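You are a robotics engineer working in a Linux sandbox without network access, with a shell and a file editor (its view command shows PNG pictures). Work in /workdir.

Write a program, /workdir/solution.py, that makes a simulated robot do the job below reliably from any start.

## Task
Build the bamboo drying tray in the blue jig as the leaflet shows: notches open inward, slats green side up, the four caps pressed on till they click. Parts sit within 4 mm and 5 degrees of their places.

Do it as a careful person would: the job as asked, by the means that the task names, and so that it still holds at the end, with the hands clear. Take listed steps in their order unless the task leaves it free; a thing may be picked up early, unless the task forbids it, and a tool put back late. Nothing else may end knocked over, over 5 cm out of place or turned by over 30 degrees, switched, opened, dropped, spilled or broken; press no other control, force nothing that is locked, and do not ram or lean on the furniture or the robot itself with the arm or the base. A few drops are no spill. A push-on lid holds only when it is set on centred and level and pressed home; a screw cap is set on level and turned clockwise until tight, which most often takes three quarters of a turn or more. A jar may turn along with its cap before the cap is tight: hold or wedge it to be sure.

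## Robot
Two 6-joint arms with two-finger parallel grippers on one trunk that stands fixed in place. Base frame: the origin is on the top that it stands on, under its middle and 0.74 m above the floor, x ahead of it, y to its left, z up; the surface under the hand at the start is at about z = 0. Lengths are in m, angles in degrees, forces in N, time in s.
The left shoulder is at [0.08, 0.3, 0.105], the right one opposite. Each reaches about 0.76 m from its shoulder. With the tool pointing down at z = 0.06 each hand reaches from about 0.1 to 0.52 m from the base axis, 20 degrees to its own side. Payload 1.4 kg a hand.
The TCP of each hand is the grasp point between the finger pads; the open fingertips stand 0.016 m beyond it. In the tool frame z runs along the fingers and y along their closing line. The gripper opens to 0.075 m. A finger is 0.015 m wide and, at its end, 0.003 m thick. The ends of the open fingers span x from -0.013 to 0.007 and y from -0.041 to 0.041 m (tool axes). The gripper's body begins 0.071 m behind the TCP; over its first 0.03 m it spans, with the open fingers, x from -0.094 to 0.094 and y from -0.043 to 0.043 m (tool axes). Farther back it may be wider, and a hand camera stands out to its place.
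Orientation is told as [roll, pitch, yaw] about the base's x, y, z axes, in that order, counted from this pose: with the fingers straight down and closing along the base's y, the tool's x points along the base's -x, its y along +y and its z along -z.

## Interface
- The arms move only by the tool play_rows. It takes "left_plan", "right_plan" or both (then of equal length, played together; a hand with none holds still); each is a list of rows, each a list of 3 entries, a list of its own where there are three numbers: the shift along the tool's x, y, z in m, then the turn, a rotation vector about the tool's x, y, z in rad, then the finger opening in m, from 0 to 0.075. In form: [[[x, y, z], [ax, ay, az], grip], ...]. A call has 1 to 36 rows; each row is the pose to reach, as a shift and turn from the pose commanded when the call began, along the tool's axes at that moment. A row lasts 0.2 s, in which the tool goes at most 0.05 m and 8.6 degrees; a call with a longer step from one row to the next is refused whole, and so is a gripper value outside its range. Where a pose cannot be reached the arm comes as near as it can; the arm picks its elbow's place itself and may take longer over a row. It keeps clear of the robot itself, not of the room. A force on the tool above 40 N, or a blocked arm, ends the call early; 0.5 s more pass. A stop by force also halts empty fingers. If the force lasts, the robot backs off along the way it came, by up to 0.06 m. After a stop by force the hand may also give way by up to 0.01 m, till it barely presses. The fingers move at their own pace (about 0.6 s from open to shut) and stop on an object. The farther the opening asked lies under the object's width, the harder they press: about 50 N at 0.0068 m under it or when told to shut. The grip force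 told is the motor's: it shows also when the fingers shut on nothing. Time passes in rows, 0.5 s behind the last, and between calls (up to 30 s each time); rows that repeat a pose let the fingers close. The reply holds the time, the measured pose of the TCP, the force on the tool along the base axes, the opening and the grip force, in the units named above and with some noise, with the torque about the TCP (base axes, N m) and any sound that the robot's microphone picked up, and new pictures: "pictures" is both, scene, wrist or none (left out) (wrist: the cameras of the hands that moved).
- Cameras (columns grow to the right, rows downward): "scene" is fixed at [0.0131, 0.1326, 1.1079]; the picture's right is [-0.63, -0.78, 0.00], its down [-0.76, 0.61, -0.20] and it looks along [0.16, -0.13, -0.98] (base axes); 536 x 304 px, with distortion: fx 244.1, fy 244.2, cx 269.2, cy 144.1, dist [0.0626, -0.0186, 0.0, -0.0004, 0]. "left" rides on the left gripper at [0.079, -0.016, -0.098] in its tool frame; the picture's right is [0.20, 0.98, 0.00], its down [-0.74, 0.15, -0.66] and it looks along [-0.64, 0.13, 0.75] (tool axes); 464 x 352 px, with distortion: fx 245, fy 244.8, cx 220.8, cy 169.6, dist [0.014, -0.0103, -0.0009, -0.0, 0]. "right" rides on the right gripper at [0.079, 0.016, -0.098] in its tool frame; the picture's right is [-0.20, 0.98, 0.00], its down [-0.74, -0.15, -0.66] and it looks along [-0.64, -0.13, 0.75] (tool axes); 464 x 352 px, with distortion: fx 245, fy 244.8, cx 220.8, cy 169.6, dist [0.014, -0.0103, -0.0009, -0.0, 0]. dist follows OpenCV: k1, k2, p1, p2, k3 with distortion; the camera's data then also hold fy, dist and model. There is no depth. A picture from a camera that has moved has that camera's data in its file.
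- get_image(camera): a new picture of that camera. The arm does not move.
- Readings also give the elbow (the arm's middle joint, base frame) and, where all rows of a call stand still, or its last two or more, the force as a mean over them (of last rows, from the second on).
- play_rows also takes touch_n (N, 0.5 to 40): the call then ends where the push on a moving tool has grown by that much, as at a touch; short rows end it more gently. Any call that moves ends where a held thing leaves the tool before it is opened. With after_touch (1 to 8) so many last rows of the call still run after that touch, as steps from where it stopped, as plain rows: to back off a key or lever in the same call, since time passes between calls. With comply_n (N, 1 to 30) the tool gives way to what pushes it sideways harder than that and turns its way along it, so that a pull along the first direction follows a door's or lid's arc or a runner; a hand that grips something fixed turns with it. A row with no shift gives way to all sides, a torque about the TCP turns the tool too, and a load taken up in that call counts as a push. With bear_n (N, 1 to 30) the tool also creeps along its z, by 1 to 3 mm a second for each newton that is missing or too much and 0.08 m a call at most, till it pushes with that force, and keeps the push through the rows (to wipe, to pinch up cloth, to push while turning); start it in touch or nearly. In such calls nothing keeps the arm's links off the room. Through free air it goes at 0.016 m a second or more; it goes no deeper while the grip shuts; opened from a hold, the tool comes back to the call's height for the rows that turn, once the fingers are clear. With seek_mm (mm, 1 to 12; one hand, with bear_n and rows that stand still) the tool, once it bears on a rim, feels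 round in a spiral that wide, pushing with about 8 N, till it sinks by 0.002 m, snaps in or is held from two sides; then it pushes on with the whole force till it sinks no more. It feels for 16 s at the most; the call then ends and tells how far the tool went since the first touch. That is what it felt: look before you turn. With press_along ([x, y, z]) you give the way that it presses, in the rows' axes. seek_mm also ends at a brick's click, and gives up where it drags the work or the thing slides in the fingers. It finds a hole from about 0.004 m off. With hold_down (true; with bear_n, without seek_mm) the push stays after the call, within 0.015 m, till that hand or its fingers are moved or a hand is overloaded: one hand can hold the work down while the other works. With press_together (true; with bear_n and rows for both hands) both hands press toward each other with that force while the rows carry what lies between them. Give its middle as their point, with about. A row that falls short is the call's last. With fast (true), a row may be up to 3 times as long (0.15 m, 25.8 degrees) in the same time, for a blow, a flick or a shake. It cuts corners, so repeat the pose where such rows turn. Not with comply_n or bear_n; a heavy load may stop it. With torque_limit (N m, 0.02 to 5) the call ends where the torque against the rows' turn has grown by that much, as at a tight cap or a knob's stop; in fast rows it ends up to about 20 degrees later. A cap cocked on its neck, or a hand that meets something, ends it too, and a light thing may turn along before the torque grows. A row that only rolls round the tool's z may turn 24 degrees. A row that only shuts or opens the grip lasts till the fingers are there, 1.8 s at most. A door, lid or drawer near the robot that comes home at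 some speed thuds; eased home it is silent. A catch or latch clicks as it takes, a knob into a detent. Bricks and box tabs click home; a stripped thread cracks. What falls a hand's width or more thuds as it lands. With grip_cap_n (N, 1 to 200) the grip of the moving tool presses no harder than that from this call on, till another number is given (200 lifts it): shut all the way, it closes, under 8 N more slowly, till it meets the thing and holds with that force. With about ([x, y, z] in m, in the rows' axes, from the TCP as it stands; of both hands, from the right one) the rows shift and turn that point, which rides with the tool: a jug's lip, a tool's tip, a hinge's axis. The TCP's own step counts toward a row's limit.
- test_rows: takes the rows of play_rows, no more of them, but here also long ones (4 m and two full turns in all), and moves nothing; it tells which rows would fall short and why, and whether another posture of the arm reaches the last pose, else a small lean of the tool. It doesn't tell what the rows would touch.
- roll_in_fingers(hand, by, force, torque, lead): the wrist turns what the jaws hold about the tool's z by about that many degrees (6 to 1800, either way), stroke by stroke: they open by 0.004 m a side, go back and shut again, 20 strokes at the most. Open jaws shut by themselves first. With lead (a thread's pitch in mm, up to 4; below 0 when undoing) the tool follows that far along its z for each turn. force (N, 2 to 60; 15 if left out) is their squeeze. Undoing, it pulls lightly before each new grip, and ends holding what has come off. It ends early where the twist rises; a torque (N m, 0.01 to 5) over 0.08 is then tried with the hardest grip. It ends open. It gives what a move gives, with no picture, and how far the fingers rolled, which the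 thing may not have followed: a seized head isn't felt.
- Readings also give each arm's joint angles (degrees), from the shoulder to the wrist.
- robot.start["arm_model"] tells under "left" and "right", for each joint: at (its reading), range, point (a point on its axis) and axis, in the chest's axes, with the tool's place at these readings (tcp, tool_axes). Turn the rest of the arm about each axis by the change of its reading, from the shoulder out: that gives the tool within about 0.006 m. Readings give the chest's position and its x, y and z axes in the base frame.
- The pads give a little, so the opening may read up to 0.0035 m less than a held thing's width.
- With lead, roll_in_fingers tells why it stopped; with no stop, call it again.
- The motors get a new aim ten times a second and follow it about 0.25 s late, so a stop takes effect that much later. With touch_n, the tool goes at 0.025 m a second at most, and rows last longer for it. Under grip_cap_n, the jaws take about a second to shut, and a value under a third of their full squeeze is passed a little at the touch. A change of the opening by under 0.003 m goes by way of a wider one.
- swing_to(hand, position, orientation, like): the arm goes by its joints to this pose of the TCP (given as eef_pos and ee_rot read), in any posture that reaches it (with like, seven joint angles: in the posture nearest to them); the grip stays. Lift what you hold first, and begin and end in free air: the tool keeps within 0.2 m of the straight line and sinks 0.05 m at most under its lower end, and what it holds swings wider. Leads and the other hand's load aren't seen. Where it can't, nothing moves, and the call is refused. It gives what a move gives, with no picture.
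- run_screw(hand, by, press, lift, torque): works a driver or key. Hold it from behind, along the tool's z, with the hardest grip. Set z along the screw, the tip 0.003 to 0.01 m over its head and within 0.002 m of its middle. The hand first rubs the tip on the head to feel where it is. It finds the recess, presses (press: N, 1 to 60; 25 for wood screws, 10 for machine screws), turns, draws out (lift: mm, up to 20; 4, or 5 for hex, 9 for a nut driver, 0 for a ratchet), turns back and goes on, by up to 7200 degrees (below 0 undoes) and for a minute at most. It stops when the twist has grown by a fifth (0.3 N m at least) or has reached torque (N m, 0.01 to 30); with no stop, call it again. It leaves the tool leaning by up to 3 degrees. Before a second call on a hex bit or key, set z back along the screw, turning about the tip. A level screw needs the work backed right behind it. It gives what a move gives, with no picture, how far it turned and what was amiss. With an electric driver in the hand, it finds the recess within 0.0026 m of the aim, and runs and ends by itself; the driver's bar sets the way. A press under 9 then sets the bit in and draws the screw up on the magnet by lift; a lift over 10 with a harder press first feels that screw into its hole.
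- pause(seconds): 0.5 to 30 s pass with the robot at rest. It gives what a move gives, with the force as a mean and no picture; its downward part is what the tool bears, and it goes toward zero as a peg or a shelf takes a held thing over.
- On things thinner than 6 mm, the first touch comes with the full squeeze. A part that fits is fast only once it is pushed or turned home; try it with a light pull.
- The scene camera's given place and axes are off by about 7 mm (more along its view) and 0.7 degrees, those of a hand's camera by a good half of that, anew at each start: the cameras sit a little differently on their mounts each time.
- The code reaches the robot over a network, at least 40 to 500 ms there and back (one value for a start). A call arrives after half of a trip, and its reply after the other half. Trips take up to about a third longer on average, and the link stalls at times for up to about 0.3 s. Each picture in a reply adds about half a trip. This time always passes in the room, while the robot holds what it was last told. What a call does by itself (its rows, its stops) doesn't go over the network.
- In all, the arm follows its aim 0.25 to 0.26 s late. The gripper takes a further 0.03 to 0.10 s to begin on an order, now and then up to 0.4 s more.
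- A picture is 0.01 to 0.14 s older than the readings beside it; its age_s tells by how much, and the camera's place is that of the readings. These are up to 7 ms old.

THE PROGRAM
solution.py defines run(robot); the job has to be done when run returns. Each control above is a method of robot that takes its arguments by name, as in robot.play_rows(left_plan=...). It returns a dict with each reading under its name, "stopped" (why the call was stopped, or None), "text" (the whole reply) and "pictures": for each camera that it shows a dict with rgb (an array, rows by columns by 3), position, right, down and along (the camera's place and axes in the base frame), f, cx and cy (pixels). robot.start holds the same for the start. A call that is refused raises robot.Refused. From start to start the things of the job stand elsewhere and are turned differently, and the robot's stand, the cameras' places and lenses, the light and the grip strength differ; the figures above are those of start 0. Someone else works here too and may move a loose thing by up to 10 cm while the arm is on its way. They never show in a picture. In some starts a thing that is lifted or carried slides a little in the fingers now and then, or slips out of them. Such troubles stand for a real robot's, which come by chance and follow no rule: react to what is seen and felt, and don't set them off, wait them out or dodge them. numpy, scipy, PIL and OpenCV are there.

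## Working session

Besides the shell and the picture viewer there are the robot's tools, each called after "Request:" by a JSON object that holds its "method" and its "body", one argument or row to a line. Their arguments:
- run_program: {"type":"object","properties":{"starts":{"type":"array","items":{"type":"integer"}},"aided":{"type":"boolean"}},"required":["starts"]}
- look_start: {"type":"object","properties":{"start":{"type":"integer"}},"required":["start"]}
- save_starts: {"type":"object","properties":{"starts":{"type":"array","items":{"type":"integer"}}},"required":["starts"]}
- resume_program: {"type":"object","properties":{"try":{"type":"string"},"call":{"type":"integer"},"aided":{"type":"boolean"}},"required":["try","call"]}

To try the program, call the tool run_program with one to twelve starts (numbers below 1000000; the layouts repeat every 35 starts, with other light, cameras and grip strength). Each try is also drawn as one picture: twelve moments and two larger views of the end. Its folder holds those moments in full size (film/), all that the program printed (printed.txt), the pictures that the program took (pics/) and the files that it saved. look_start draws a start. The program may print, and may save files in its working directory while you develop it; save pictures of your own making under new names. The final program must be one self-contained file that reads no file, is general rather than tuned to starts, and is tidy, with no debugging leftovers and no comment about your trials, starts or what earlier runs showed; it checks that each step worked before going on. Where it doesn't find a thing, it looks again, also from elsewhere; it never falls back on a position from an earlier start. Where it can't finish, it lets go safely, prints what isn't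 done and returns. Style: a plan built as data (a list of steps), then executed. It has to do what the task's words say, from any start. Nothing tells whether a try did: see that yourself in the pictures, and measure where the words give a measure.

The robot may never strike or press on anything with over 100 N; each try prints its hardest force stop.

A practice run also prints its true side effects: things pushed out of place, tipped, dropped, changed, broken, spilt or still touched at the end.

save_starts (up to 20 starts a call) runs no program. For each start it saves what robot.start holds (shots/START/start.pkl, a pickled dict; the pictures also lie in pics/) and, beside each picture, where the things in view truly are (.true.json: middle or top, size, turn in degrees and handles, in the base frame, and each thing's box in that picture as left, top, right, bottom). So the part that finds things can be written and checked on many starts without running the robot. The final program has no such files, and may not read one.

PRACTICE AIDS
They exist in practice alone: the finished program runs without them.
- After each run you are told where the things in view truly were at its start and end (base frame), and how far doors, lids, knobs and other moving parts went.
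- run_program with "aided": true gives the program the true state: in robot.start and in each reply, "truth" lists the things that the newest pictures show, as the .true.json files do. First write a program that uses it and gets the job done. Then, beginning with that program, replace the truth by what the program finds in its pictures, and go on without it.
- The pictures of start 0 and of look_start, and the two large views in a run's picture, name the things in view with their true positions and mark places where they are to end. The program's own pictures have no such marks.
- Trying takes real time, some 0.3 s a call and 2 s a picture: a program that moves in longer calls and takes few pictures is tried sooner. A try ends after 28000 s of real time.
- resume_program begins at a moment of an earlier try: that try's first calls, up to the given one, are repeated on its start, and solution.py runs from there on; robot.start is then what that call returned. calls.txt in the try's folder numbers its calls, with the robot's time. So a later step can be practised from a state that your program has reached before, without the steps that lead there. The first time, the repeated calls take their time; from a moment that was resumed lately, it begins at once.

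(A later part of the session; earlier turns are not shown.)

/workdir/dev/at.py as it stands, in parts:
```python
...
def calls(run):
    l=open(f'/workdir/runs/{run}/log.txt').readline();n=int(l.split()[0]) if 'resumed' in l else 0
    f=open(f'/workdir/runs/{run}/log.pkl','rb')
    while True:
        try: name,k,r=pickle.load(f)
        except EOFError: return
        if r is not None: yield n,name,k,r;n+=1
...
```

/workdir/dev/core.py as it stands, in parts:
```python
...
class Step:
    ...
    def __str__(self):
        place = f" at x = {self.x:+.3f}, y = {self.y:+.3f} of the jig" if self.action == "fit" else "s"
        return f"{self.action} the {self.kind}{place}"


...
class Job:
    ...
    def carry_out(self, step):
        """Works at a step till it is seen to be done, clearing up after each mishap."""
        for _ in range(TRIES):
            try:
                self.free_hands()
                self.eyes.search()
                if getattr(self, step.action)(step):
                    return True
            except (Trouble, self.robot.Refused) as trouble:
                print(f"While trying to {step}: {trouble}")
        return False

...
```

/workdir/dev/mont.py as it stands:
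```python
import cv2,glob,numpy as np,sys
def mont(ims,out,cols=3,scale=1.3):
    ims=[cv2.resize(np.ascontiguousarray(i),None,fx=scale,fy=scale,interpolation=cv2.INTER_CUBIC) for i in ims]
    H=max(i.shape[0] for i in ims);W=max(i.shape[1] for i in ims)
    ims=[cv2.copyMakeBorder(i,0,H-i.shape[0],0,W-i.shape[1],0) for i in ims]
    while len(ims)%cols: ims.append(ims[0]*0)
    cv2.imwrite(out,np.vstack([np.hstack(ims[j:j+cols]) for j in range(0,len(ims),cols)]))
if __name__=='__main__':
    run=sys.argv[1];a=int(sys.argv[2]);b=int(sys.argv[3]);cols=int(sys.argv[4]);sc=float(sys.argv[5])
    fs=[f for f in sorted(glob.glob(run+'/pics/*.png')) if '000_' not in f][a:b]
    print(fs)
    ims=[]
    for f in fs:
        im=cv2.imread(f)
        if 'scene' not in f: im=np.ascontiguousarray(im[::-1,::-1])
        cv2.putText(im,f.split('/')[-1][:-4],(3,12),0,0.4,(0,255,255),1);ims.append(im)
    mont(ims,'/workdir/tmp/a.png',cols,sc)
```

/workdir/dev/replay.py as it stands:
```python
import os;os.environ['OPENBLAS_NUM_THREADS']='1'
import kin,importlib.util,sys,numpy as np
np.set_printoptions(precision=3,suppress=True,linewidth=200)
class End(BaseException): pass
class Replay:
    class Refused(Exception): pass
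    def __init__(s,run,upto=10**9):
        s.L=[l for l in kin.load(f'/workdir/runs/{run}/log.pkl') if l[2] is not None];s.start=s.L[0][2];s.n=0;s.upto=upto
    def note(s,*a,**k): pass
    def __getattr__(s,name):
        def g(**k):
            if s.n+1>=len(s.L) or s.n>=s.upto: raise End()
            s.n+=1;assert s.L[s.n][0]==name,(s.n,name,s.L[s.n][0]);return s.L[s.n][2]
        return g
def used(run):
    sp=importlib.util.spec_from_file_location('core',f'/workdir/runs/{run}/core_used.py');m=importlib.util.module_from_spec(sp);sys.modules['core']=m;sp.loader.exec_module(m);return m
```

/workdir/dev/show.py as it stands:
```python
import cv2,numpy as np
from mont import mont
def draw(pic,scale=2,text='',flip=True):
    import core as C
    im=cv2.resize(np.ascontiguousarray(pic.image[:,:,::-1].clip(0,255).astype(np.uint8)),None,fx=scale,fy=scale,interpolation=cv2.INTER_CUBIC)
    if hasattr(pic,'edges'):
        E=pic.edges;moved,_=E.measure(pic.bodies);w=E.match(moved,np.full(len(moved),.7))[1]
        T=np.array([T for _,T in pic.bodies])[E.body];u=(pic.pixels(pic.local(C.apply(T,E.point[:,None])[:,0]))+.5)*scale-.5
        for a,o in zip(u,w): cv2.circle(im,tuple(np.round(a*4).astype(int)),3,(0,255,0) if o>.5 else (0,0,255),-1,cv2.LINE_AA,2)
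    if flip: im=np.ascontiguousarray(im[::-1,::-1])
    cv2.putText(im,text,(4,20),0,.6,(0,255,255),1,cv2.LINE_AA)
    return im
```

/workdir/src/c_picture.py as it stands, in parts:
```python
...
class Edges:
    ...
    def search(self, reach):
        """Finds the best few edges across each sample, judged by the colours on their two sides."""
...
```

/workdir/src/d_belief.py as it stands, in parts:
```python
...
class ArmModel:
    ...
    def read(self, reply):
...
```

```bash
cd /workdir; f(){ sed -n "/STEP $2 /,/STEP $3 /p" runs/013_start$1/log.txt | grep -v "trial\|settle\|in hand\|  miss" | sed 's/While trying to //; s/ of the jig//' | cut -c1-150 | head -$4; echo; }; f 1 15 16 30; f 10 8 9 22; f 20 7 8 26; f 13 15 16 40; f 10 14 15 16
```

```text
 323   1596  2469| STEP 15 fit the slat at x = +0.000, y = +0.108
 323   1596  2470| fit the slat at x = +0.000, y = +0.108: fit left cost 5.2 form 0 tilt 28 at 0.009 opening 0.043 from [ 0.278  0.132 -0.   ]
 325   1611  2484|    look 0.75 [0.35, 0.88] 414 shows 0.99
 325   1611  2484| PRINT fit the slat at x = +0.000, y = +0.108: the slat lies otherwise than it did
 325   1611  2486| fit the slat at x = +0.000, y = +0.108: lay left cost 7.4 form 0 tilt 36 at -0.016 opening 0.043 from [ 0.29   0.128 -0.   ]
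 326   1617  2493|    look 0.83 [0.88] 368 shows 0.97
 327   1623  2501|    look 0.89 [0.16, 0.88] 326 shows 0.97
 327   1623  2501| PRINT fit the slat at x = +0.000, y = +0.108: the slat lies otherwise than it did
 327   1623  2504| fit the slat at x = +0.000, y = +0.108: fit left cost 5.4 form 0 tilt 36 at 0.010 opening 0.043 from [ 0.279  0.13  -0.   ]
 328   1629  2511|    look 0.30 [0.11, 0.33] 337 shows 0.01
 328   1629  2511| PRINT fit the slat at x = +0.000, y = +0.108: the slat is not where it was
 335   1669  2574|   FOUND
 335   1669  2577| fit the slat at x = +0.000, y = +0.108: fit left cost 5.4 form 0 tilt 36 at 0.010 opening 0.043 from [0.278 0.134 0.   ]
 336   1696  2601|    look 0.83 [0.82] 408 shows 0.96
 337   1701  2606|    look 0.83 [0.83] 391 shows 0.96
 338   1706  2611|   at grasp [ 0.8 -1.4 -1.2 -0.1  0.3 -0.3]
 339   1708  2613|   width 0.0117
 340   1710  2619|    look 0.70 [0.7] 224 shows 0.66
 342   1720  2635|    look 0.85 [0.71] 220 shows 0.73
 343   1725  2643|    look 0.84 [0.76] 216 shows 0.77
 346   1739  2670|    look 0.83 [0.74] 216 shows 0.79
 346   1739  2670|   down -2 [[8.2, -2.6, 8.4], [8.4, -3.9, 2.4]]
 347   1744  2681|    look 0.81 [0.76] 221 shows 0.77
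 350   1758  2706|    look 0.81 [0.76] 215 shows 0.79
 350   1758  2706|   down -2 [[8.1, -1.7, 8.5], [8.2, -3.4, 2.9]]
 351   1763  2716|    look 0.82 [0.76] 223 shows 0.81
 353   1774  2739|    look 0.83 [0.73] 217 shows 0.77
 353   1774  2739|   down -2 [[8.3, -3.1, 8.4], [8.4, -4.1, 2.9]]
 354   1779  2750|    look 0.83 [0.77] 223 shows 0.80
 357   1794  2783|    look 0.84 [0.74] 218 shows 0.80

 129    617  1052| STEP 8 fit the slat at x = +0.000, y = -0.081
 129    617  1058| fit the slat at x = +0.000, y = -0.081: fit right cost 0.4 form 0 tilt 10 at -0.024 opening 0.026 from [-0.004  0.309  0.   ]
 130    628  1071|    look 0.91 [0.92] 318 shows 0.99
 131    633  1078|    look 0.88 [0.9] 316 shows 0.99
 132    636  1082|   at grasp [-0.3  0.2  1.9  0.1  0.   0. ]
 133    638  1084|   width 0.0115
 134    641  1090|    look 0.85 [0.87] 201 shows 0.84
 135    648  1103|    look 0.81 [0.88] 138 shows 0.87
 136    652  1112|    look 0.82 [0.88] 139 shows 0.87
 138    662  1133|    look 0.82 [0.91] 125 shows 0.87
 138    662  1133|   down -2 [[-0.1, 0.3, 3.8], [-0.1, 0.4, 3.5]]
 139    667  1142|    look 0.78 [0.9] 136 shows 0.86
 141    676  1163|    look 0.79 [0.91] 122 shows 0.86
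 141    676  1163|   down -2 [[0.6, 0.4, 3.8], [0.6, 0.3, 4.5]]
 142    681  1172|    look 0.77 [0.9] 137 shows 0.86
 144    691  1195|    look 0.79 [0.9] 124 shows 0.86
 144    691  1195|   down -2 [[0.7, 0.6, 3.8], [0.7, 0.1, 4.7]]
 145    696  1206|    look 0.71 [0.88] 137 shows 0.86
 147    706  1229|    look 0.78 [0.91] 128 shows 0.87
 147    706  1229|   down -2 [[0.8, 0.4, 3.8], [0.8, 0.5, 4.9]]
 148    711  1239|    look 0.70 [0.88] 140 shows 0.87
 150    722  1262|    look 0.79 [0.9] 130 shows 0.87

  99    500   843| STEP 7 fit the slat at x = +0.000, y = -0.108
  99    500   848| fit the slat at x = +0.000, y = -0.108: fit right cost 0.1 form 0 tilt 10 at -0.024 opening 0.026 from [0.036 0.274 0.   ]
 100    513   861|    look 0.92 [0.92] 322 shows 0.99
 101    518   866|    look 0.92 [0.89] 319 shows 0.99
 102    522   871|   at grasp [ 0.   0.8  1.2  0.2 -0.1  0.1]
 103    524   874|   width 0.012
 104    527   880|    look 0.91 [0.84] 204 shows 0.79
 105    534   892|    look 0.82 [0.85] 140 shows 0.81
 106    538   902|    look 0.84 [0.86] 140 shows 0.83
 108    548   920|    look 0.84 [0.79] 115 shows 0.85
 108    548   920|   down -2 [[0.2, 0.5, 3.2], [0.2, 0.6, 4.4]]
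 109    552   929|    look 0.83 [0.87] 142 shows 0.83
 111    562   950|    look 0.83 [0.88] 118 shows 0.86
 111    562   950|   down -2 [[0.4, 0.5, 3.7], [0.4, 0.3, 3.8]]
 112    567   958|    look 0.83 [0.91] 140 shows 0.85
 114    577   978|    look 0.83 [0.87] 114 shows 0.86
 114    577   978|   down -2 [[0.4, 0.4, 3.5], [0.4, 0.3, 4.1]]
 115    582   986|    look 0.84 [0.91] 140 shows 0.85
 117    593  1005|    look 0.83 [0.9] 109 shows 0.87
 117    593  1005|   down -2 [[0.3, 0.4, 3.6], [0.3, 0.2, 5.3]]
 118    598  1015|    look 0.83 [0.91] 141 shows 0.85
 120    609  1038|    look 0.82 [0.88] 98 shows 0.86
 120    609  1038|   down -2 [[0.1, 0.2, 4.1], [0.1, -0.1, 5.4]]
 121    614  1049|    look 0.80 [0.91] 141 shows 0.84
 124    629  1080|    look 0.82 [0.86] 84 shows 0.85
 124    629  1080|   down -2 [[0.1, 0.3, 4.1], [0.1, 0.1, 5.5]]

 258   1170  1822| STEP 15 fit the slat at x = +0.000, y = +0.108
 258   1170  1824| fit the slat at x = +0.000, y = +0.108: fit left cost 6.0 form 0 tilt 36 at 0.010 opening 0.033 from [ 0.276  0.209 -0.   ]
 260   1187  1838|    look 0.87 [0.92] 294 shows 0.99
 261   1192  1843|    look 0.89 [0.91] 258 shows 0.95
 262   1195  1845|    STOP stopped in row 10 (left hand): the force on the tool passed its limit at 40 N (the readings are from after the stop); the c
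stops so far: 1, the hardest at 40 N
stopped in row 10 (left hand): the force on the tool passed its limit at 40 N (the readings are from after the stop); the commanded pose is now the me
 263   1196  1846| PRINT fit the slat at x = +0.000, y = +0.108: the left arm was stopped: stopped in row 10 (left hand): the force on the tool passed
 263   1196  1848| fit the slat at x = +0.000, y = +0.108: fit left cost 6.1 form 0 tilt 36 at -0.009 opening 0.073 from [ 0.276  0.208 -0.   ]
 265   1208  1858|    look 0.92 [0.91] 269 shows 0.99
 266   1213  1862|    look 0.90 [0.9] 297 shows 0.96
 267   1217  1865|   at grasp [-0.4 -0.3  0.1 -0.2 -0.1 -0. ]
 268   1218  1866|   width 0.0
 270   1223  1870| PRINT fit the slat at x = +0.000, y = +0.108: the slat did not come between the fingers
 277   1259  1922|   FOUND
 277   1259  1924| fit the slat at x = +0.000, y = +0.108: lay left cost 7.5 form 0 tilt 36 at 0.044 opening 0.043 from [ 0.283  0.209 -0.   ]
 278   1281  1941|    look 0.91 [0.9] 214 shows 0.97
 279   1286  1947|    look 0.87 [0.87] 297 shows 0.99
 280   1290  1950|   at grasp [ 0.1 -0.1  0.3  0.  -0.2 -0. ]
 281   1292  1951|   width 0.0001
 283   1296  1955| PRINT fit the slat at x = +0.000, y = +0.108: the slat did not come between the fingers
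 291   1336  2012|   FOUND
 291   1336  2015| fit the slat at x = +0.000, y = +0.108: fit left cost 6.8 form 0 tilt 15 at 0.020 opening 0.043 from [0.275 0.211 0.   ]
 293   1362  2037|    look 0.92 [0.91] 337 shows 0.99
 294   1367  2044|    look 0.92 [0.92] 360 shows 0.99
 295   1371  2048|   at grasp [-0.   0.8  3.4  0.2 -0.4  0.1]
 296   1373  2050|   at grasp again [ 0.2  0.7  1.1  0.1 -0.4  0.2]
 297   1375  2052|   width 0.0118
 298   1378  2057|    look 0.90 [0.91] 199 shows 0.60
 300   1388  2072|    look 0.84 [0.89] 140 shows 0.80
 301   1393  2079|    look 0.84 [0.9] 140 shows 0.82
 303   1402  2099|    look 0.84 [0.78] 124 shows 0.81
 303   1402  2099|   down -2 [[-1.2, 0.2, 1.4], [-1.2, -0.7, 2.4]]
 305   1407  2106|    look 0.82 [0.89] 112 shows 0.99
 305   1407  2106|   result True [[-1.4, 0.3, -0.0], [-1.4, -0.2, -0.0]]
 307   1412  2113|    look 0.83 [0.86] 439 shows 0.99
 307   1412  2113|   result True [[-1.4, 0.5, -0.0], [-1.4, -0.1, -0.0]]
 307   1412  2113| STEP 16 check the slats

 268   1280  2004| STEP 14 fit the slat at x = +0.000, y = +0.081
 268   1280  2009| fit the slat at x = +0.000, y = +0.081: lay left cost 7.3 form 0 tilt 42 at 0.010 opening 0.043 from [ 0.274  0.332 -0.   ]
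 270   1296  2023|    look 0.90 [0.9] 349 shows 0.98
 271   1301  2029|    look 0.89 [0.88] 334 shows 0.96
 272   1305  2033|   at grasp [ 0.5 -1.1  0.3  0.1 -0.2 -0. ]
 273   1306  2034|   width 0.0
 275   1311  2039| PRINT fit the slat at x = +0.000, y = +0.081: the slat did not come between the fingers
 283   1350  2093|   FOUND
 283   1350  2102| fit the slat at x = +0.000, y = +0.081: lay left cost 7.5 form 0 tilt 42 at -0.043 opening 0.043 from [ 0.278  0.332 -0.   ]
 285   1377  2127|    look 0.87 [0.86] 275 shows 0.98
 286   1382  2132|    look 0.84 [0.84] 362 shows 0.98
 287   1386  2135|   at grasp [ 0.6 -1.4 -1.4 -0.4 -0.  -0.2]
 288   1388  2138|   width 0.0117
 289   1391  2142|    look 0.88 [0.87] 222 shows 0.65
 290   1398  2152|    look 0.90 [0.9] 221 shows 0.85
 291   1404  2159|    look 0.89 [0.89] 224 shows 0.86
```

```bash
cd /workdir; sed -n "/STEP 7 /,/STEP 8 /p" runs/013_start20/log.txt | grep -v "trial" | cut -c1-130 | sed -n '8,34p;62,130p' | grep -v "in hand"; find runs -name "log.pkl" -size +1M | xargs ls -la; for s in 1 3 5 10 13 20 25 31; do grep "down -2 " runs/013_start$s/log.txt | sed 's/.*down -2 //' | python3 -c "
import sys
print($s,[round(max(a[0][2],a[1][2]),1) for a in map(eval,sys.stdin)])"; done
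```

```text
 103    524   874|   width 0.012
 104    527   880|    look 0.91 [0.84] 204 shows 0.79
 105    534   892|    look 0.82 [0.85] 140 shows 0.81
 106    538   902|    settle [ 0.01 -0.28 -0.23  0.18  0.12 -0.19] [0.7 0.1 2. ]
 106    538   902|    look 0.84 [0.86] 140 shows 0.83
 106    538   902|   miss [[0.5, -0.1, 2.2], [0.5, 0.4, 2.4]]
 108    548   919|    settle [ 0.18 -0.12 -1.27  1.53 -0.03  0.01] [0.8 0.6 5.8]
 108    548   920|    look 0.84 [0.79] 115 shows 0.85
 108    548   920|   down -2 [[0.2, 0.5, 3.2], [0.2, 0.6, 4.4]]
 109    552   928|    settle [ 0.05  0.13 -0.16  0.17 -0.19  0.22] [ 0.3 -0.2  0.1]
 109    552   929|    look 0.83 [0.87] 142 shows 0.83
 109    552   929|   miss [[0.6, 0.0, -0.0], [0.6, -0.5, 0.0]]
 111    562   950|    settle [ 0.13 -0.57 -0.89  1.15 -0.05 -0.01] [0.  0.4 6. ]
 111    562   950|    look 0.83 [0.88] 118 shows 0.86
 111    562   950|   down -2 [[0.4, 0.5, 3.7], [0.4, 0.3, 3.8]]
 112    567   958|    settle [ 0.15  0.07 -0.03  0.09 -0.14  0.2 ] [-0.5  0.4 -0.4]
 112    567   958|    look 0.83 [0.91] 140 shows 0.85
 112    567   958|   miss [[0.2, 0.3, -0.3], [0.2, -0.3, -0.3]]
 114    577   978|    settle [-0.05 -0.53 -0.8   0.94  0.06 -0.16] [ 0.1 -0.2  5.2]
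 114    577   978|    look 0.83 [0.87] 114 shows 0.86
 124    629  1080|   down -2 [[0.1, 0.3, 4.1], [0.1, 0.1, 5.5]]
 126    639  1099|    look 0.79 [0.9] 141 shows 0.97
 127    644  1107|    settle [-0.1  -0.68 -0.65  0.51 -0.24 -0.09] [ 2.  -0.7  5.8]
 127    644  1108|    look 0.80 [0.92] 141 shows 0.97
 127    644  1108|   laid [[3.1, 0.1, 3.9], [2.8, 0.1, 3.4]]
 129    649  1114|    settle [-0.03  0.34  0.21 -0.1   0.23 -0.03] [-1.8  0.1 -2.6]
 129    649  1114|    look 0.81 [0.92] 180 shows 0.99
 129    649  1114| PRINT While trying to fit the slat at x = +0.000, y = -0.108 of the jig: the slat does not go in
 137    692  1195|   FOUND
 137    692  1196| fit the slat at x = +0.000, y = -0.108 of the jig: fit right cost 1.0 form 0 tilt 10 at -0.024 opening 0.019 fr
 138    725  1228|    look 0.80 [0.93] 296 shows 0.99
 139    730  1234|    settle [-0.02 -0.22 -0.16  0.    0.08 -0.03] [1.3 0.4 1.8]
 139    730  1234|    look 0.82 [0.93] 179 shows 0.99
 140    734  1238|    settle [-0.07 -0.19 -0.07 -0.09  0.25 -0.23] [1.1 0.7 1.2]
 140    734  1238|   at grasp [ 1.1  0.7  1.2  0.3 -0.3  0.2]
 141    736  1240|   width 0.0116
 142    738  1246|    look 0.82 [0.91] 140 shows 0.95
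 143    745  1257|    look 0.84 [0.9] 139 shows 0.84
 144    750  1266|    settle [ 0.07  0.06  0.05 -0.02  0.14 -0.14] [ 0.   0.4 -0.4]
 144    750  1266|    look 0.85 [0.9] 138 shows 0.84
 144    750  1266|   miss [[-0.4, -0.1, -0.6], [-0.4, -0.1, -0.7]]
 146    759  1288|    settle [ 0.04 -0.4  -0.46  0.32  0.09 -0.16] [1.9 0.2 3.7]
 146    759  1288|    look 0.85 [0.83] 93 shows 0.85
 146    759  1288|   down -2 [[1.0, 0.1, 1.9], [1.0, -0.2, 2.8]]
 148    763  1296|    settle [-0.11  0.35  0.26 -0.11  0.16  0.08] [-0.3  0.1 -2.3]
 148    763  1296|    look 0.86 [0.86] 75 shows 0.99
 148    763  1296|   result True [[1.8, -0.0, 0.0], [1.8, -0.2, 0.0]]
 150    770  1304|    look 0.80 [0.89] 410 shows 0.99
 150    770  1304|   result True [[1.3, -0.6, 0.0], [1.3, -0.5, 0.0]]
 150    770  1304| STEP 8 fit the slat at x = +0.000, y = -0.081 of the jig
-rw-r--r-- 1 agent agent 11086989 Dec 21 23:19 runs/005_start1/log.pkl
-rw-r--r-- 1 agent agent  1617498 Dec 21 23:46 runs/007_start1/log.pkl
-rw-r--r-- 1 agent agent  1617524 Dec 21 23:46 runs/007_start4/log.pkl
-rw-r--r-- 1 agent agent  2846713 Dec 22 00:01 runs/008_start1/log.pkl
-rw-r--r-- 1 agent agent 10930355 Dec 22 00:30 runs/009_start0/log.pkl
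-rw-r--r-- 1 agent agent 14398254 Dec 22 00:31 runs/009_start20/log.pkl
-rw-r--r-- 1 agent agent 14404003 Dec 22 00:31 runs/009_start4/log.pkl
-rw-r--r-- 1 agent agent 30451969 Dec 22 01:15 runs/010_start0/log.pkl
-rw-r--r-- 1 agent agent  2270354 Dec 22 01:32 runs/011_start2/log.pkl
-rw-r--r-- 1 agent agent  2270433 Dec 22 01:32 runs/011_start4/log.pkl
-rw-r--r-- 1 agent agent  7519746 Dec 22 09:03 runs/015_start5/log.pkl
-rw-r--r-- 1 agent agent  3913331 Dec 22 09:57 runs/016_start5/log.pkl
1 [7.7, 7.7, 7.8, 7.4, 3.2, 7.1, 1.1, -0.2, -0.0, 0.2, 10.4, 10.4, 10.9, 11.1, 10.9, 11.6, -0.2, 0.5, 0.5, 8.4, 8.5, 8.4, 8.5, 8.6, 8.4, 1.4]
3 [1.0, 1.0, 1.8, 1.9, 0.5, 1.4, 0.8, 1.8, 1.5]
5 [1.0, 0.9, 1.5, 1.0, 1.5, 1.0, 0.5, 0.8, 0.0]
10 [2.9, 3.8, 4.5, 4.7, 4.9, 5.1, 4.7, 2.5, 1.2, 1.5, 1.6, 1.3, 8.5, 1.0, 4.0, 3.9, 3.6, 2.0]
13 [0.5, 1.7, -0.2, 0.2, 0.5, 0.3, 1.2, 0.2, 2.4]
20 [4.4, 3.8, 4.1, 5.3, 5.4, 5.5, 2.8, 3.3, 2.3, 2.7, 2.5, 1.2, 1.0, 2.9, 0.8]
25 [7.9, 8.1, 7.8, 9.1, 9.3, 10.5, 10.7, 10.6, 7.8, 8.3, 10.8, 8.1, 7.6, 11.3, 0.8, 0.6, 1.1, 1.3, 1.9, 2.3, 0.4, 0.6, 1.0]
31 [1.5, 3.3, 1.5, 1.1, 1.0, 1.6, 1.7, 0.7, 8.5, 0.7]
```

```bash
cd /workdir; cat > dev/s1.py <<'E'
import re,sys,glob,collections
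D=collections.defaultdict(list)
for f in sorted(glob.glob(f'/workdir/runs/{sys.argv[1]}_*/log.txt')):
    L=open(f).read().split('\n');k=None;n=0
    for l in L:
        m=re.search(r'\| fit the (\w+) at.*: (\w+) (left|right) cost',l)
        if m: k=m[1];n=0;continue
        m=re.search(r'look ([\d.]+) \[(.*)\] (\d+) shows ([\d.]+)',l)
        if m and k and n<2:
            s=eval('['+m[2]+']');D[k,n].append((round(float(m[4]),2),max(s),f.split('/')[3][4:],int(l.split()[0])));n+=1
        if 'PRINT' in l: k=None
for k in sorted(D):
    v=sorted(D[k]);print(k,len(v),'median',v[len(v)//2][0],'low',v[:9])
E
python3 dev/s1.py 013
```

```text
('batten', 0) 18 median 0.98 low [(0.92, 0.85, 'start1', 49), (0.93, 0.8, 'start25', 31), (0.94, 0.79, 'start1', 33), (0.94, 0.84, 'start13', 49), (0.94, 0.84, 'start31', 51), (0.97, 0.77, 'start25', 53), (0.97, 0.82, 'start3', 32), (0.97, 0.87, 'start20', 34), (0.97, 0.9, 'start31', 33)]
('batten', 1) 18 median 0.97 low [(0.72, 0.78, 'start31', 52), (0.79, 0.77, 'start1', 34), (0.81, 0.8, 'start1', 50), (0.85, 0.83, 'start13', 33), (0.88, 0.78, 'start25', 32), (0.9, 0.75, 'start13', 50), (0.95, 0.78, 'start3', 49), (0.97, 0.72, 'start25', 54), (0.97, 0.83, 'start20', 35)]
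('cap', 0) 109 median 0.98 low [(0.01, 0.4, 'start3', 512), (0.01, 0.46, 'start25', 596), (0.01, 0.49, 'start13', 436), (0.02, 0.24, 'start3', 824), (0.02, 0.3, 'start3', 416), (0.21, 0.75, 'start10', 433), (0.25, 0.39, 'start3', 346), (0.71, 0.31, 'start25', 1211), (0.74, 0.47, 'start5', 477)]
('cap', 1) 84 median 0.94 low [(0.18, 0.84, 'start10', 434), (0.41, 0.7, 'start10', 412), (0.59, 0.41, 'start5', 478), (0.71, 0.82, 'start31', 400), (0.72, 0.57, 'start13', 456), (0.78, 0.81, 'start10', 439), (0.79, 0.8, 'start31', 347), (0.83, 0.57, 'start31', 429), (0.83, 0.77, 'start25', 637)]
('rail', 0) 21 median 0.96 low [(0.84, 0.75, 'start31', 100), (0.9, 0.75, 'start13', 108), (0.92, 0.65, 'start10', 83), (0.92, 0.78, 'start13', 97), (0.93, 0.73, 'start31', 71), (0.94, 0.71, 'start25', 100), (0.94, 0.74, 'start1', 85), (0.94, 0.77, 'start20', 81), (0.95, 0.75, 'start1', 69)]
('rail', 1) 21 median 0.95 low [(0.88, 0.78, 'start31', 101), (0.89, 0.71, 'start1', 86), (0.89, 0.74, 'start13', 98), (0.92, 0.77, 'start13', 109), (0.92, 0.79, 'start31', 87), (0.93, 0.62, 'start10', 84), (0.93, 0.73, 'start20', 82), (0.94, 0.74, 'start1', 70), (0.94, 0.81, 'start31', 72)]
('slat', 0) 110 median 0.99 low [(0.01, 0.33, 'start1', 328), (0.5, 0.62, 'start1', 221), (0.57, 0.87, 'start1', 299), (0.58, 0.35, 'start31', 188), (0.59, 0.6, 'start25', 122), (0.6, 0.56, 'start25', 123), (0.66, 0.77, 'start20', 180), (0.71, 0.74, 'start25', 223), (0.72, 0.71, 'start25', 185)]
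('slat', 1) 104 median 0.98 low [(0.19, 0.76, 'start1', 300), (0.47, 0.71, 'start20', 181), (0.5, 0.89, 'start31', 160), (0.55, 0.52, 'start25', 124), (0.6, 0.67, 'start1', 222), (0.7, 0.77, 'start13', 132), (0.71, 0.87, 'start31', 174), (0.73, 0.73, 'start25', 144), (0.74, 0.59, 'start25', 186)]
('strip', 0) 16 median 0.99 low [(0.86, 0.83, 'start20', 301), (0.94, 0.81, 'start25', 421), (0.96, 0.78, 'start3', 284), (0.99, 0.67, 'start10', 363), (0.99, 0.86, 'start5', 268), (0.99, 0.89, 'start13', 327), (0.99, 0.91, 'start10', 348), (0.99, 0.91, 'start20', 287), (0.99, 0.91, 'start3', 263)]
('strip', 1) 16 median 0.99 low [(0.79, 0.86, 'start20', 302), (0.91, 0.69, 'start25', 422), (0.96, 0.75, 'start3', 285), (0.97, 0.92, 'start13', 328), (0.97, 0.93, 'start5', 285), (0.98, 0.9, 'start20', 288), (0.98, 0.92, 'start1', 423), (0.98, 0.92, 'start13', 313), (0.99, 0.72, 'start10', 364)]
```

```bash
cd /workdir; for s in 1 3 5 10 13 20 25 31; do echo == $s; grep -B1 "FOUND" runs/013_start$s/log.txt | grep "trial" | awk '{ if ($5=="cap" || $1>45) printf "%s %s%s %s %s%s %s %s| ", $1,$5,$6,$7,$8,$9,$10,$11}' | cut -c1-1500; echo; done; cat dev/t4.py dev/fake.py
```

```text
== 1
31 cap0 0.79 [0.342 -0.3 0.| 31 cap0 0.76 [0.258 -0.169 0.| 31 cap0 0.76 [0.237 -0.334 0.| 31 cap0 0.73 [0.369 -0.23 -0.| 267 slat0 0.89 [0.1590.071 0. ]| 335 slat0 0.76 [0.278 0.134 -0.| 378 slat0 0.87 [0.1110.196 0. ]| 404 slat0 0.79 [-0.0010.081 0.037] 179| 

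== 3
30 cap0 0.73 [0.313 -0.326 -0.| 30 cap0 0.67 [0.13 -0.153 0.| 30 cap0 0.67 [0.266 -0.063 0.| 30 cap0 0.56 [0.112 -0.022 0.| 326 cap0 0.5 [0.0740.132 0.054] 0| 345 cap0 0.51 [0.0740.132 0.067] 0| 352 cap0 0.67 [0.070.132 0.054] 0| 385 cap0 0.55 [0.073 -0.133 0.054]| 404 cap0 0.42 [0.073 -0.133 0.054]| 433 cap1 0.58 [0.1110.121 0. ]| 471 cap0 0.62 [-0.0720.132 0.055] 0| 491 cap0 0.6 [-0.0730.133 0.053] 0| 511 cap1 0.5 [-0.1110.075 -0. ]| 822 cap2 0.5 [0.106 0.093 -0.| 

== 5
33 cap0 0.83 [-0.197-0.024 0. ]| 33 cap0 0.78 [0.281 -0.2 0.| 33 cap0 0.78 [0.1940.159 0. ]| 33 cap0 0.74 [0.154 -0.139 0.| 343 cap0 0.62 [0.0740.132 0.053] 0| 365 cap0 0.63 [0.0760.134 0.058] 0| 389 cap0 0.63 [0.154 -0.138 0.| 398 cap2 0.58 [0.152 -0.138 -0.| 434 cap0 0.51 [0.075 -0.132 0.055]| 453 cap0 0.66 [0.072 -0.133 0.054]| 485 cap1 0.59 [0.156 -0.138 0.| 523 cap1 0.79 [0.164 -0.174 0.| 531 cap1 0.83 [0.163 -0.174 0.| 539 cap1 0.81 [0.163 -0.173 0.| 546 cap1 0.78 [0.164 -0.174 0.| 555 cap1 0.85 [0.163 -0.174 0.| 563 cap1 0.79 [0.165 -0.174 0.| 570 cap1 0.85 [0.163 -0.174 0.| 579 cap1 0.81 [0.164 -0.173 0.| 588 cap1 0.79 [0.163 -0.173 0.| 595 cap1 0.82 [0.164 -0.174 0.| 602 cap1 0.78 [0.164 -0.174 0.| 612 cap1 0.83 [0.164 -0.174 0.| 

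== 10
28 cap0 0.74 [0.322 -0.277 0.| 28 cap0 0.71 [0.374 -0.3 -0.| 28 cap0 0.65 [0.276 -0.27 0.| 28 cap0 0.64 [0.031 -0.291 0.| 166 slat0 0.77 [0.0090. 0.013] 76| 283 slat0 0.92 [0.278 0.332 -0.| 327 slat0 0.83 [0.0290.172 0. ]| 

== 13
30 cap0 0.8 [0.364 -0.289 -0.| 30 cap0 0.78 [0.21 -0.125 0.| 30 cap0 0.75 [0.261 -0.172 -0.| 30 cap0 0.74 [0.14 -0.096 0.| 277 slat0 0.89 [0.2830.209 0. ]| 291 slat0 0.88 [0.2740.211 0. ]| 386 cap0 0.67 [0.075 -0.132 0.056]| 405 cap0 0.55 [0.072 -0.131 0.056]| 501 cap1 0.65 [0.179 -0.334 0.| 

== 20
32 cap0 0.75 [0.1490.196 0. ]| 32 cap0 0.75 [0.194 -0.135 0.| 32 cap0 0.66 [0.173 -0.088 0.| 32 cap0 0.64 [0.234 -0.055 0.| 137 slat0 0.85 [-0.002-0.022 0.013] 87| 347 cap0 0.6 [0.0750.13 0.057] 0| 368 cap0 0.59 [0.0740.132 0.057] 0| 403 cap1 0.61 [0.173 -0.089 0.| 431 cap0 0.68 [-0.070.133 0.056] 0| 451 cap0 0.7 [-0.0710.132 0.054] 0| 469 cap0 0.6 [0.173 -0.086 -0.| 477 cap1 0.68 [0.175 -0.085 0.| 484 cap1 0.64 [0.173 -0.085 0.| 490 cap1 0.6 [0.176 -0.086 0.| 511 cap2 0.54 [0.177 -0.078 -0.| 517 cap2 0.55 [0.177 -0.079 -0.| 523 cap2 0.56 [0.177 -0.079 -0.| 530 cap2 0.56 [0.178 -0.08 -0.| 536 cap2 0.57 [0.178 -0.08 -0.| 542 cap2 0.56 [0.177 -0.078 -0.| 549 cap2 0.56 [0.178 -0.078 -0.| 555 cap2 0.57 [0.178 -0.079 -0.| 561 cap2 0.57 [0.177 -0.079 -0.| 569 cap2 0.53 [0.177 -0.079 -0.| 576 cap0 0.67 [0.178 -0.077 0.| 

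== 25
29 cap0 0.72 [0.265 -0.101 0.| 29 cap0 0.66 [0.268 -0.221 0.| 29 cap0 0.66 [0.143 -0.126 0.| 29 cap0 0.65 [0.24 -0.321 0.| 237 slat1 0.64 [-0.003-0.068 0.02 ]| 485 cap0 0.71 [0.0740.132 0.054] 0| 507 cap0 0.59 [0.0740.133 0.056] 0| 556 cap1 0.64 [0.149 0.249 -0.| 594 cap1 0.57 [0.119 0.074 -0.| 700 cap0 0.68 [0.016 -0.205 0.| 727 cap1 0.56 [0.099 0.085 -0.| 776 cap0 0.6 [0.054 -0.194 0.| 867 cap0 0.59 [0.129 -0.184 0.| 921 cap0 0.56 [0.05 -0.2 0.| 974 cap0 0.62 [0.046 -0.19 0.| 1015 cap1 0.6 [0.063 -0.202 0.| 1023 cap0 0.65 [0.06 -0.197 -0.| 1077 cap0 0.59 [0.044 -0.188 0.| 1165 cap0 0.63 [0.042 -0.188 0.| 1209 cap0 0.59 [0.061 -0.197 0.| 1219 cap1 0.6 [0.061 -0.195 0.| 

== 31
31 cap0 0.78 [0.243 -0.185 -0.| 31 cap0 0.77 [0.2760.112 0. ]| 31 cap0 0.76 [0.373 -0.29 -0.| 31 cap0 0.75 [0.139 -0.207 0.| 197 slat0 0.87 [0.2080.381 0. ]| 426 cap1 0.74 [0.0160.19 0. ]| 437 cap1 0.77 [0.0150.189 0. ]| 445 cap1 0.78 [0.0150.189 0. ]| 454 cap1 0.77 [0.0150.19 0. ]| 466 cap1 0.82 [0.015 0.189 -0.| 475 cap1 0.81 [0.0150.189 0. ]| 484 cap1 0.75 [0.0160.19 0. ]| 496 cap1 0.81 [0.0160.189 0. ]| 503 cap1 0.74 [0.0150.189 0. ]| 512 cap1 0.84 [0.0150.189 0. ]| 519 cap1 0.77 [0.0150.188 0. ]| 526 cap1 0.81 [0.0150.189 0. ]| 534 cap1 0.83 [0.0150.189 0. ]| 541 cap1 0.8 [0.0150.189 0. ]| 

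"""planner on true layouts"""
from replay import *
import time,pickle,json
from core import *
from shapes import truth_bodies
from t2 import cimg,mark
from show import *
class R: pass
def layout(i):
    fn=f'/workdir/tmp/lay{i}.pkl'
    if os.path.exists(fn): return pickle.load(open(fn,'rb'))
    st=pickle.load(open(f'../shots/{i}/start.pkl','rb'));r=R();r.start=st;r.get_image=lambda camera:st
    e=Eyes(r);T=squared(e.scene_chart().find('jig')[0][1]);T=pose(T[:3,3])
    for a in e.belief.arms.values(): a.anchor=inverse(T)@a.anchor
    ch=e.scene_chart();W=e.belief.arms['right'].base_pose()
    tb=[(k,W@T) for k,T in truth_bodies(json.load(open(f'../shots/{i}/pics/000_scene.true.json'))['things'])]
    for k,T in tb:
        if e.belief.missing(k): e.belief.missing(k)[0].put(T,on_table(0,0))
    fo=ch.foreign()
    for s,T in ch.find('cap',e.belief.parts):
        if len([1 for k,_ in tb if k=='cap'])<4 and abs(T[1,3])<.36 and -.2<T[0,3]<.33 and fo[cells_of(T[:3,3])]==0 and Room(e.belief,fo).clearance(T[None],np.array([[0,0,.005]]),.03)[0]>.02: tb.append(('cap',T))
    pickle.dump((W,tb,ch.bare()|(ch.sharp==0),fo),open(fn,'wb'));return layout(i)
SL={'batten':[flat(0,y,0,.012) for y in(-PIN_Y,PIN_Y)],'rail':[flat(x,0,np.sign(x)*np.pi/2,.026) for x in(-PIN_X,PIN_X)],'slat':[flat(0,k*PITCH,0,.036) for k in range(-4,5)],
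 'strip':[flat(x,0,np.pi/2,.046) for x in(-PIN_X,PIN_X)],'cap':[flat(x,y,0,.056) for x in(-PIN_X,PIN_X) for y in(-PIN_Y,PIN_Y)]}
if __name__=='__main__':
  for i in map(int,sys.argv[1:]):
    W,tb,bare,fo=layout(i);st=pickle.load(open(f'../shots/{i}/start.pkl','rb'));B=Belief(st,W);bare=bare.astype(np.uint8);t=time.time()
    for k,T in tb:
        if B.missing(k): B.missing(k)[0].put(T,on_table(0,0));cover(bare,apply(T,box_corners(k,.012)),1)
    out=[]
    for k,slots in SL.items():
        for j,G in enumerate(slots):
          for n in range(4):
            ps=[p for p in B.parts if p.kind==k and p.slot is None]
            if not ps: break
            pl=sorted([Planner(B,fo,bare,p) for p in ps],key=lambda p:p.start.min())[:2]
            m=min((p.move_to(G@likes(k)) for p in pl),key=lambda m:m.cost)
            tilt=np.degrees(np.arccos(-m.tool[2,2]))
            if m.cost>3 or not m.final: out.append("%s%d:%s%.1f(%.1f) t%d%s o%d%s"%(k[:2],j,m.side[0],m.cost,[p for p in pl if p.part is m.part][0].start.min(),tilt,' sw%d'%np.degrees(m.swing) if m.swing else '',(m.opening-SIZE[k][1])*1000,'' if m.final else ' R'))
            if m.cost>=NEVER: m.final=True;m.target=G
            m.part.put(m.target,on_table(0,0))
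            if m.final: m.part.slot=j;break
    print(i,W[:2,3].round(2),'%ds'%(time.time()-t),' | '.join(out),flush=True)
"""kinematic stand-in with flat rendering: only for catching coding errors. usage: fake.py layout [drop:pick:form | slide:pick | move:pick ...]"""
from replay import *
import time,pickle,copy
import core
from core import *
RGB=np.linalg.inv(np.array([[0.3,0.5,0.2],[1,-1,0],[0.5,0.5,-1]]).T)
def layout(i): return pickle.load(open(f'/workdir/tmp/lay{i}.pkl','rb'))
class Fake:
    class Refused(Exception): pass
    def __init__(s,i,events=()):
        s.start=pickle.load(open(f'../shots/{i}/start.pkl','rb'));s.W,tb,_,_=layout(i);s.n=0;s.np=0;s.t=0;s.events=[e.split(':') for e in events];s.picks=0;s.since=0
        s.things=[[UPRIGHT['jig'],np.eye(4),None]]+[[UPRIGHT[k],T,None] for k,T in tb]
        while sum(t[0].kind=='cap' for t in s.things)<4: s.things.append([UPRIGHT['cap'],flat(-.135,-.05*len(s.things)+.9,0),None])
        s.T={h:tool_reading(s.start,h) for h in SHOULDER};s.w={h:.075 for h in SHOULDER};s.g=dict(s.w)
        s.mount={h:inverse(s.T[h])@Picture(s.start['pictures'][h]).pose for h in SHOULDER};s.rng=np.random.default_rng(0);s.rays={}
        s.start=dict(s.start);s.start['pictures']=dict(s.start['pictures'],**{h:s.render(h) for h in SHOULDER})
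    def world(s,t): return s.W@s.T[t[2]]@t[1] if t[2] else t[1]
    def render(s,h):
        s.np+=1;d=dict(s.start['pictures'][h]);C=s.T[h]@s.mount[h];d.update(position=C[:3,3],right=C[:3,0],down=C[:3,1],along=C[:3,2])
        p=Picture(d);p.pose=s.W@C;w,H=p.size
        if h not in s.rays: s.rays[h]=p.rays(np.mgrid[0:H,0:w][::-1].reshape(2,-1).T*1.)
        bodies=[(t[0].shape,s.world(t)) for t in s.things]
        for o in {h}|{t[2] for t in s.things if t[2]}: tool=s.W@s.T[o];bodies+=[*zip(FINGERS[o],[tool@pose((0,k*s.w[o]/2,0)) for k in(1,-1)]),(PALM,tool)]
        near,paint,facing,_=p.cast(bodies,s.rays[h]);c=shaded(paint,facing)
        d['rgb']=(cv2.GaussianBlur((np.exp(c@RGB)-6).reshape(H,w,3),(0,0),.7)+s.rng.normal(0,1.5,(H,w,3))).clip(0,255).astype(np.uint8);return d
    def get_image(s,camera): return {'pictures':{camera:s.start['pictures']['scene'] if camera=='scene' else s.render(camera)}}
    def swing_to(s,hand,**k): return s.play_rows(**{hand+'_plan':[[[0,0,0],[0,0,0],s.g[hand]]]})
    def rest(s,t):
        U=s.world(t)@t[0].upright;t[2]=None
        if t[0].kind=='cap':
            z=U[:3,2];f=FORMS['cap'][0 if z[2]>.7 else 2 if z[2]<-.7 else 1];T=flat(*apply(U,[[0,0,.009]])[0,:2],np.arctan2(z[1],z[0]),U[2,3] if z[2]>.99 else 0)
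        else: f,T=max(((f,U@w@inverse(f.upright)) for f in FORMS[t[0].kind] for w in UPRIGHT[t[0].kind].likes),key=lambda a:a[1][2,2])
        z=T[2,3];lv=np.array([0,.012]+[LEVEL[f.kind]]);t[:2]=f,levelled(T,lv[np.abs(lv-z).argmin()])
    def play_rows(s,pictures=None,left_plan=None,right_plan=None,**k):
        s.n+=1;h='left' if left_plan else 'right';rows=left_plan or right_plan;assert len(rows)<=36;T0=last=s.T[h];heard=stopped=None;s.t+=.2*len(rows)+.8
        held=[t for t in s.things if t[2]==h]
        for sh,ro,g in rows:
            T=T0@pose(sh,turn(ro));d=step_to(last,T);assert np.linalg.norm(d[:3])<.05 and np.linalg.norm(d[3:])<8.6*DEG and 0<=g<=.075,d;last=T
            q,bent=joints_for(h,T)
            if bent<0 or (q<LIMITS[:,0]-DEG).any() or (q>LIMITS[:,1]+DEG).any(): print('!! out of reach',np.degrees(q))
            if body_gap(h,q,T)<-.005: print('!! body',body_gap(h,q,T))
            o='left' if h=='right' else 'right';pts=lambda T,w:apply(T,np.vstack([jaw_points(w),BODY_POINTS]))
            if np.linalg.norm(T[:3,3]-s.T[o][:3,3])<.35:
                dist=cKDTree(pts(s.T[o],s.w[o])).query(pts(T,s.w[h]))[0].min()
                if dist<.012: print('!! hands',round(dist,3))
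        s.T[h]=T;tool=s.W@T;s.g[h]=g
        if held and g>s.w[h]: s.rest(held[0]);held=[]
        if 'bear_n' in k and np.abs(np.abs(tool[:2,3])-[PIN_X,PIN_Y]).max()<.02 and (not held or ['mute',str(s.picks)] not in s.events): heard='snap'
        if not held and g<s.w[h]:
            for t in s.things[1:]:
                for f,way in ([(UPRIGHT[t[0].kind],t[0].upright)] if t[2] else [(t[0],np.eye(4))]):
                    M=s.world(t)@way;p=apply(inverse(M)@tool,[PAD+[0,0,.004]])[0];L,Wd,H=f.size
                    if abs(p[0])<L/2 and abs(p[1])<s.w[h]/2 and 0<p[2]<H+.001 and g<Wd<s.w[h]: t[:]=f,clamped(inverse(tool)@M,f),h;held=[t];s.picks+=1;s.since=s.n
        for e in list(s.events):
            if int(e[1])==s.picks and s.n==s.since+1 and held and e[0] in('drop','slide'):
                s.events.remove(e);t=held[0];print('!! EVENT',e,t[0].kind)
                if e[0]=='drop': t[:]=FORMS[t[0].kind][int(e[2])],levelled(s.world(t),0)@flat(.005,.004,.1),None;held=[];stopped='left the tool'
                else: t[1]=pose((0,0,.004))@pivot(10)@t[1]
        s.w[h]=held[0][0].width-.001 if held else g
        r={'stopped':stopped,'text':'','heard':heard,'pictures':{h:s.render(h)} if pictures and not stopped else {}}
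        for h in SHOULDER: r.update({h+'_eef_pos':s.T[h][:3,3],h+'_ee_rot':Rotation.from_matrix(s.T[h][:3,:3]@TOOL_DOWN).as_euler('xyz',degrees=True),h+'_gripper_width':s.w[h],h+'_wrist_force':[0,0,0],h+'_joint angles':[0]*7})
        return r
if __name__=='__main__':
    f=Fake(int(sys.argv[1]),sys.argv[2:]);t=time.time();core.log=lambda *w:print(f.n,f.picks,round(time.time()-t),'|',*w,flush=True);core.run(f);print('calls',f.n,'pics',f.np,'simtime',f.t,'cpu',time.time()-t)
```

```bash
cd /workdir/dev; cat > s2.py <<'E'
import sys,numpy as np,cv2
from at import calls
from mont import mont
def detail(rgb):
    g=np.log(np.asarray(rgb,np.float32).mean(2)+6);return cv2.GaussianBlur(g,(0,0),.8)-cv2.GaussianBlur(g,(0,0),4)
for run in ('015_start5','016_start5'):
    ref=None;ims=[]
    for n,name,k,r in calls(run):
        p=(r.get('pictures') or {}).get('left')
        if not p or n==0: continue
        if not 0.014<r['left_gripper_width']<0.018: ref=None;continue
        d=detail(p['rgb']);px=(463-248.,351-212.)
        ims.append(cv2.resize(np.ascontiguousarray(np.asarray(p['rgb'])[int(px[1])-35:int(px[1])+35,int(px[0])-30:int(px[0])+30,::-1][::-1,::-1]),None,fx=5,fy=5,interpolation=cv2.INTER_CUBIC))
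        if ref is None: ref=d;print('ref',n);continue
        a=cv2.getRectSubPix(ref,(19,29),px);out=[]
        for s in (0,3,6,10):
            m=cv2.matchTemplate(cv2.getRectSubPix(d,(31,57),(px[0],px[1]+s)),a,cv2.TM_CCOEFF_NORMED);out.append((round(float(m.max()),2),round(float(m[13:16,5:8].max()),2)))
        print(n,out)
    mont(ims,f'/workdir/tmp/a{run[:3]}.png',5,1)
E
python3 s2.py
```

```text
ref 321
322 [(0.93, 0.93), (0.93, 0.54), (0.93, 0.2), (0.93, -0.0)]
323 [(0.94, 0.94), (0.94, 0.53), (0.94, 0.2), (0.94, -0.0)]
325 [(0.9, 0.9), (0.9, 0.56), (0.9, 0.29), (0.9, 0.01)]
326 [(0.85, 0.85), (0.85, 0.58), (0.85, 0.33), (0.85, 0.02)]
ref 333
334 [(0.95, 0.95), (0.95, 0.47), (0.95, 0.26), (0.95, 0.28)]
335 [(0.97, 0.97), (0.97, 0.47), (0.97, 0.25), (0.97, 0.28)]
337 [(0.97, 0.97), (0.97, 0.47), (0.97, 0.26), (0.97, 0.3)]
ref 322
323 [(0.94, 0.94), (0.94, 0.49), (0.94, 0.14), (0.94, 0.03)]
324 [(0.92, 0.92), (0.92, 0.46), (0.92, 0.14), (0.92, 0.02)]
326 [(0.93, 0.93), (0.93, 0.47), (0.93, 0.16), (0.93, 0.03)]
```

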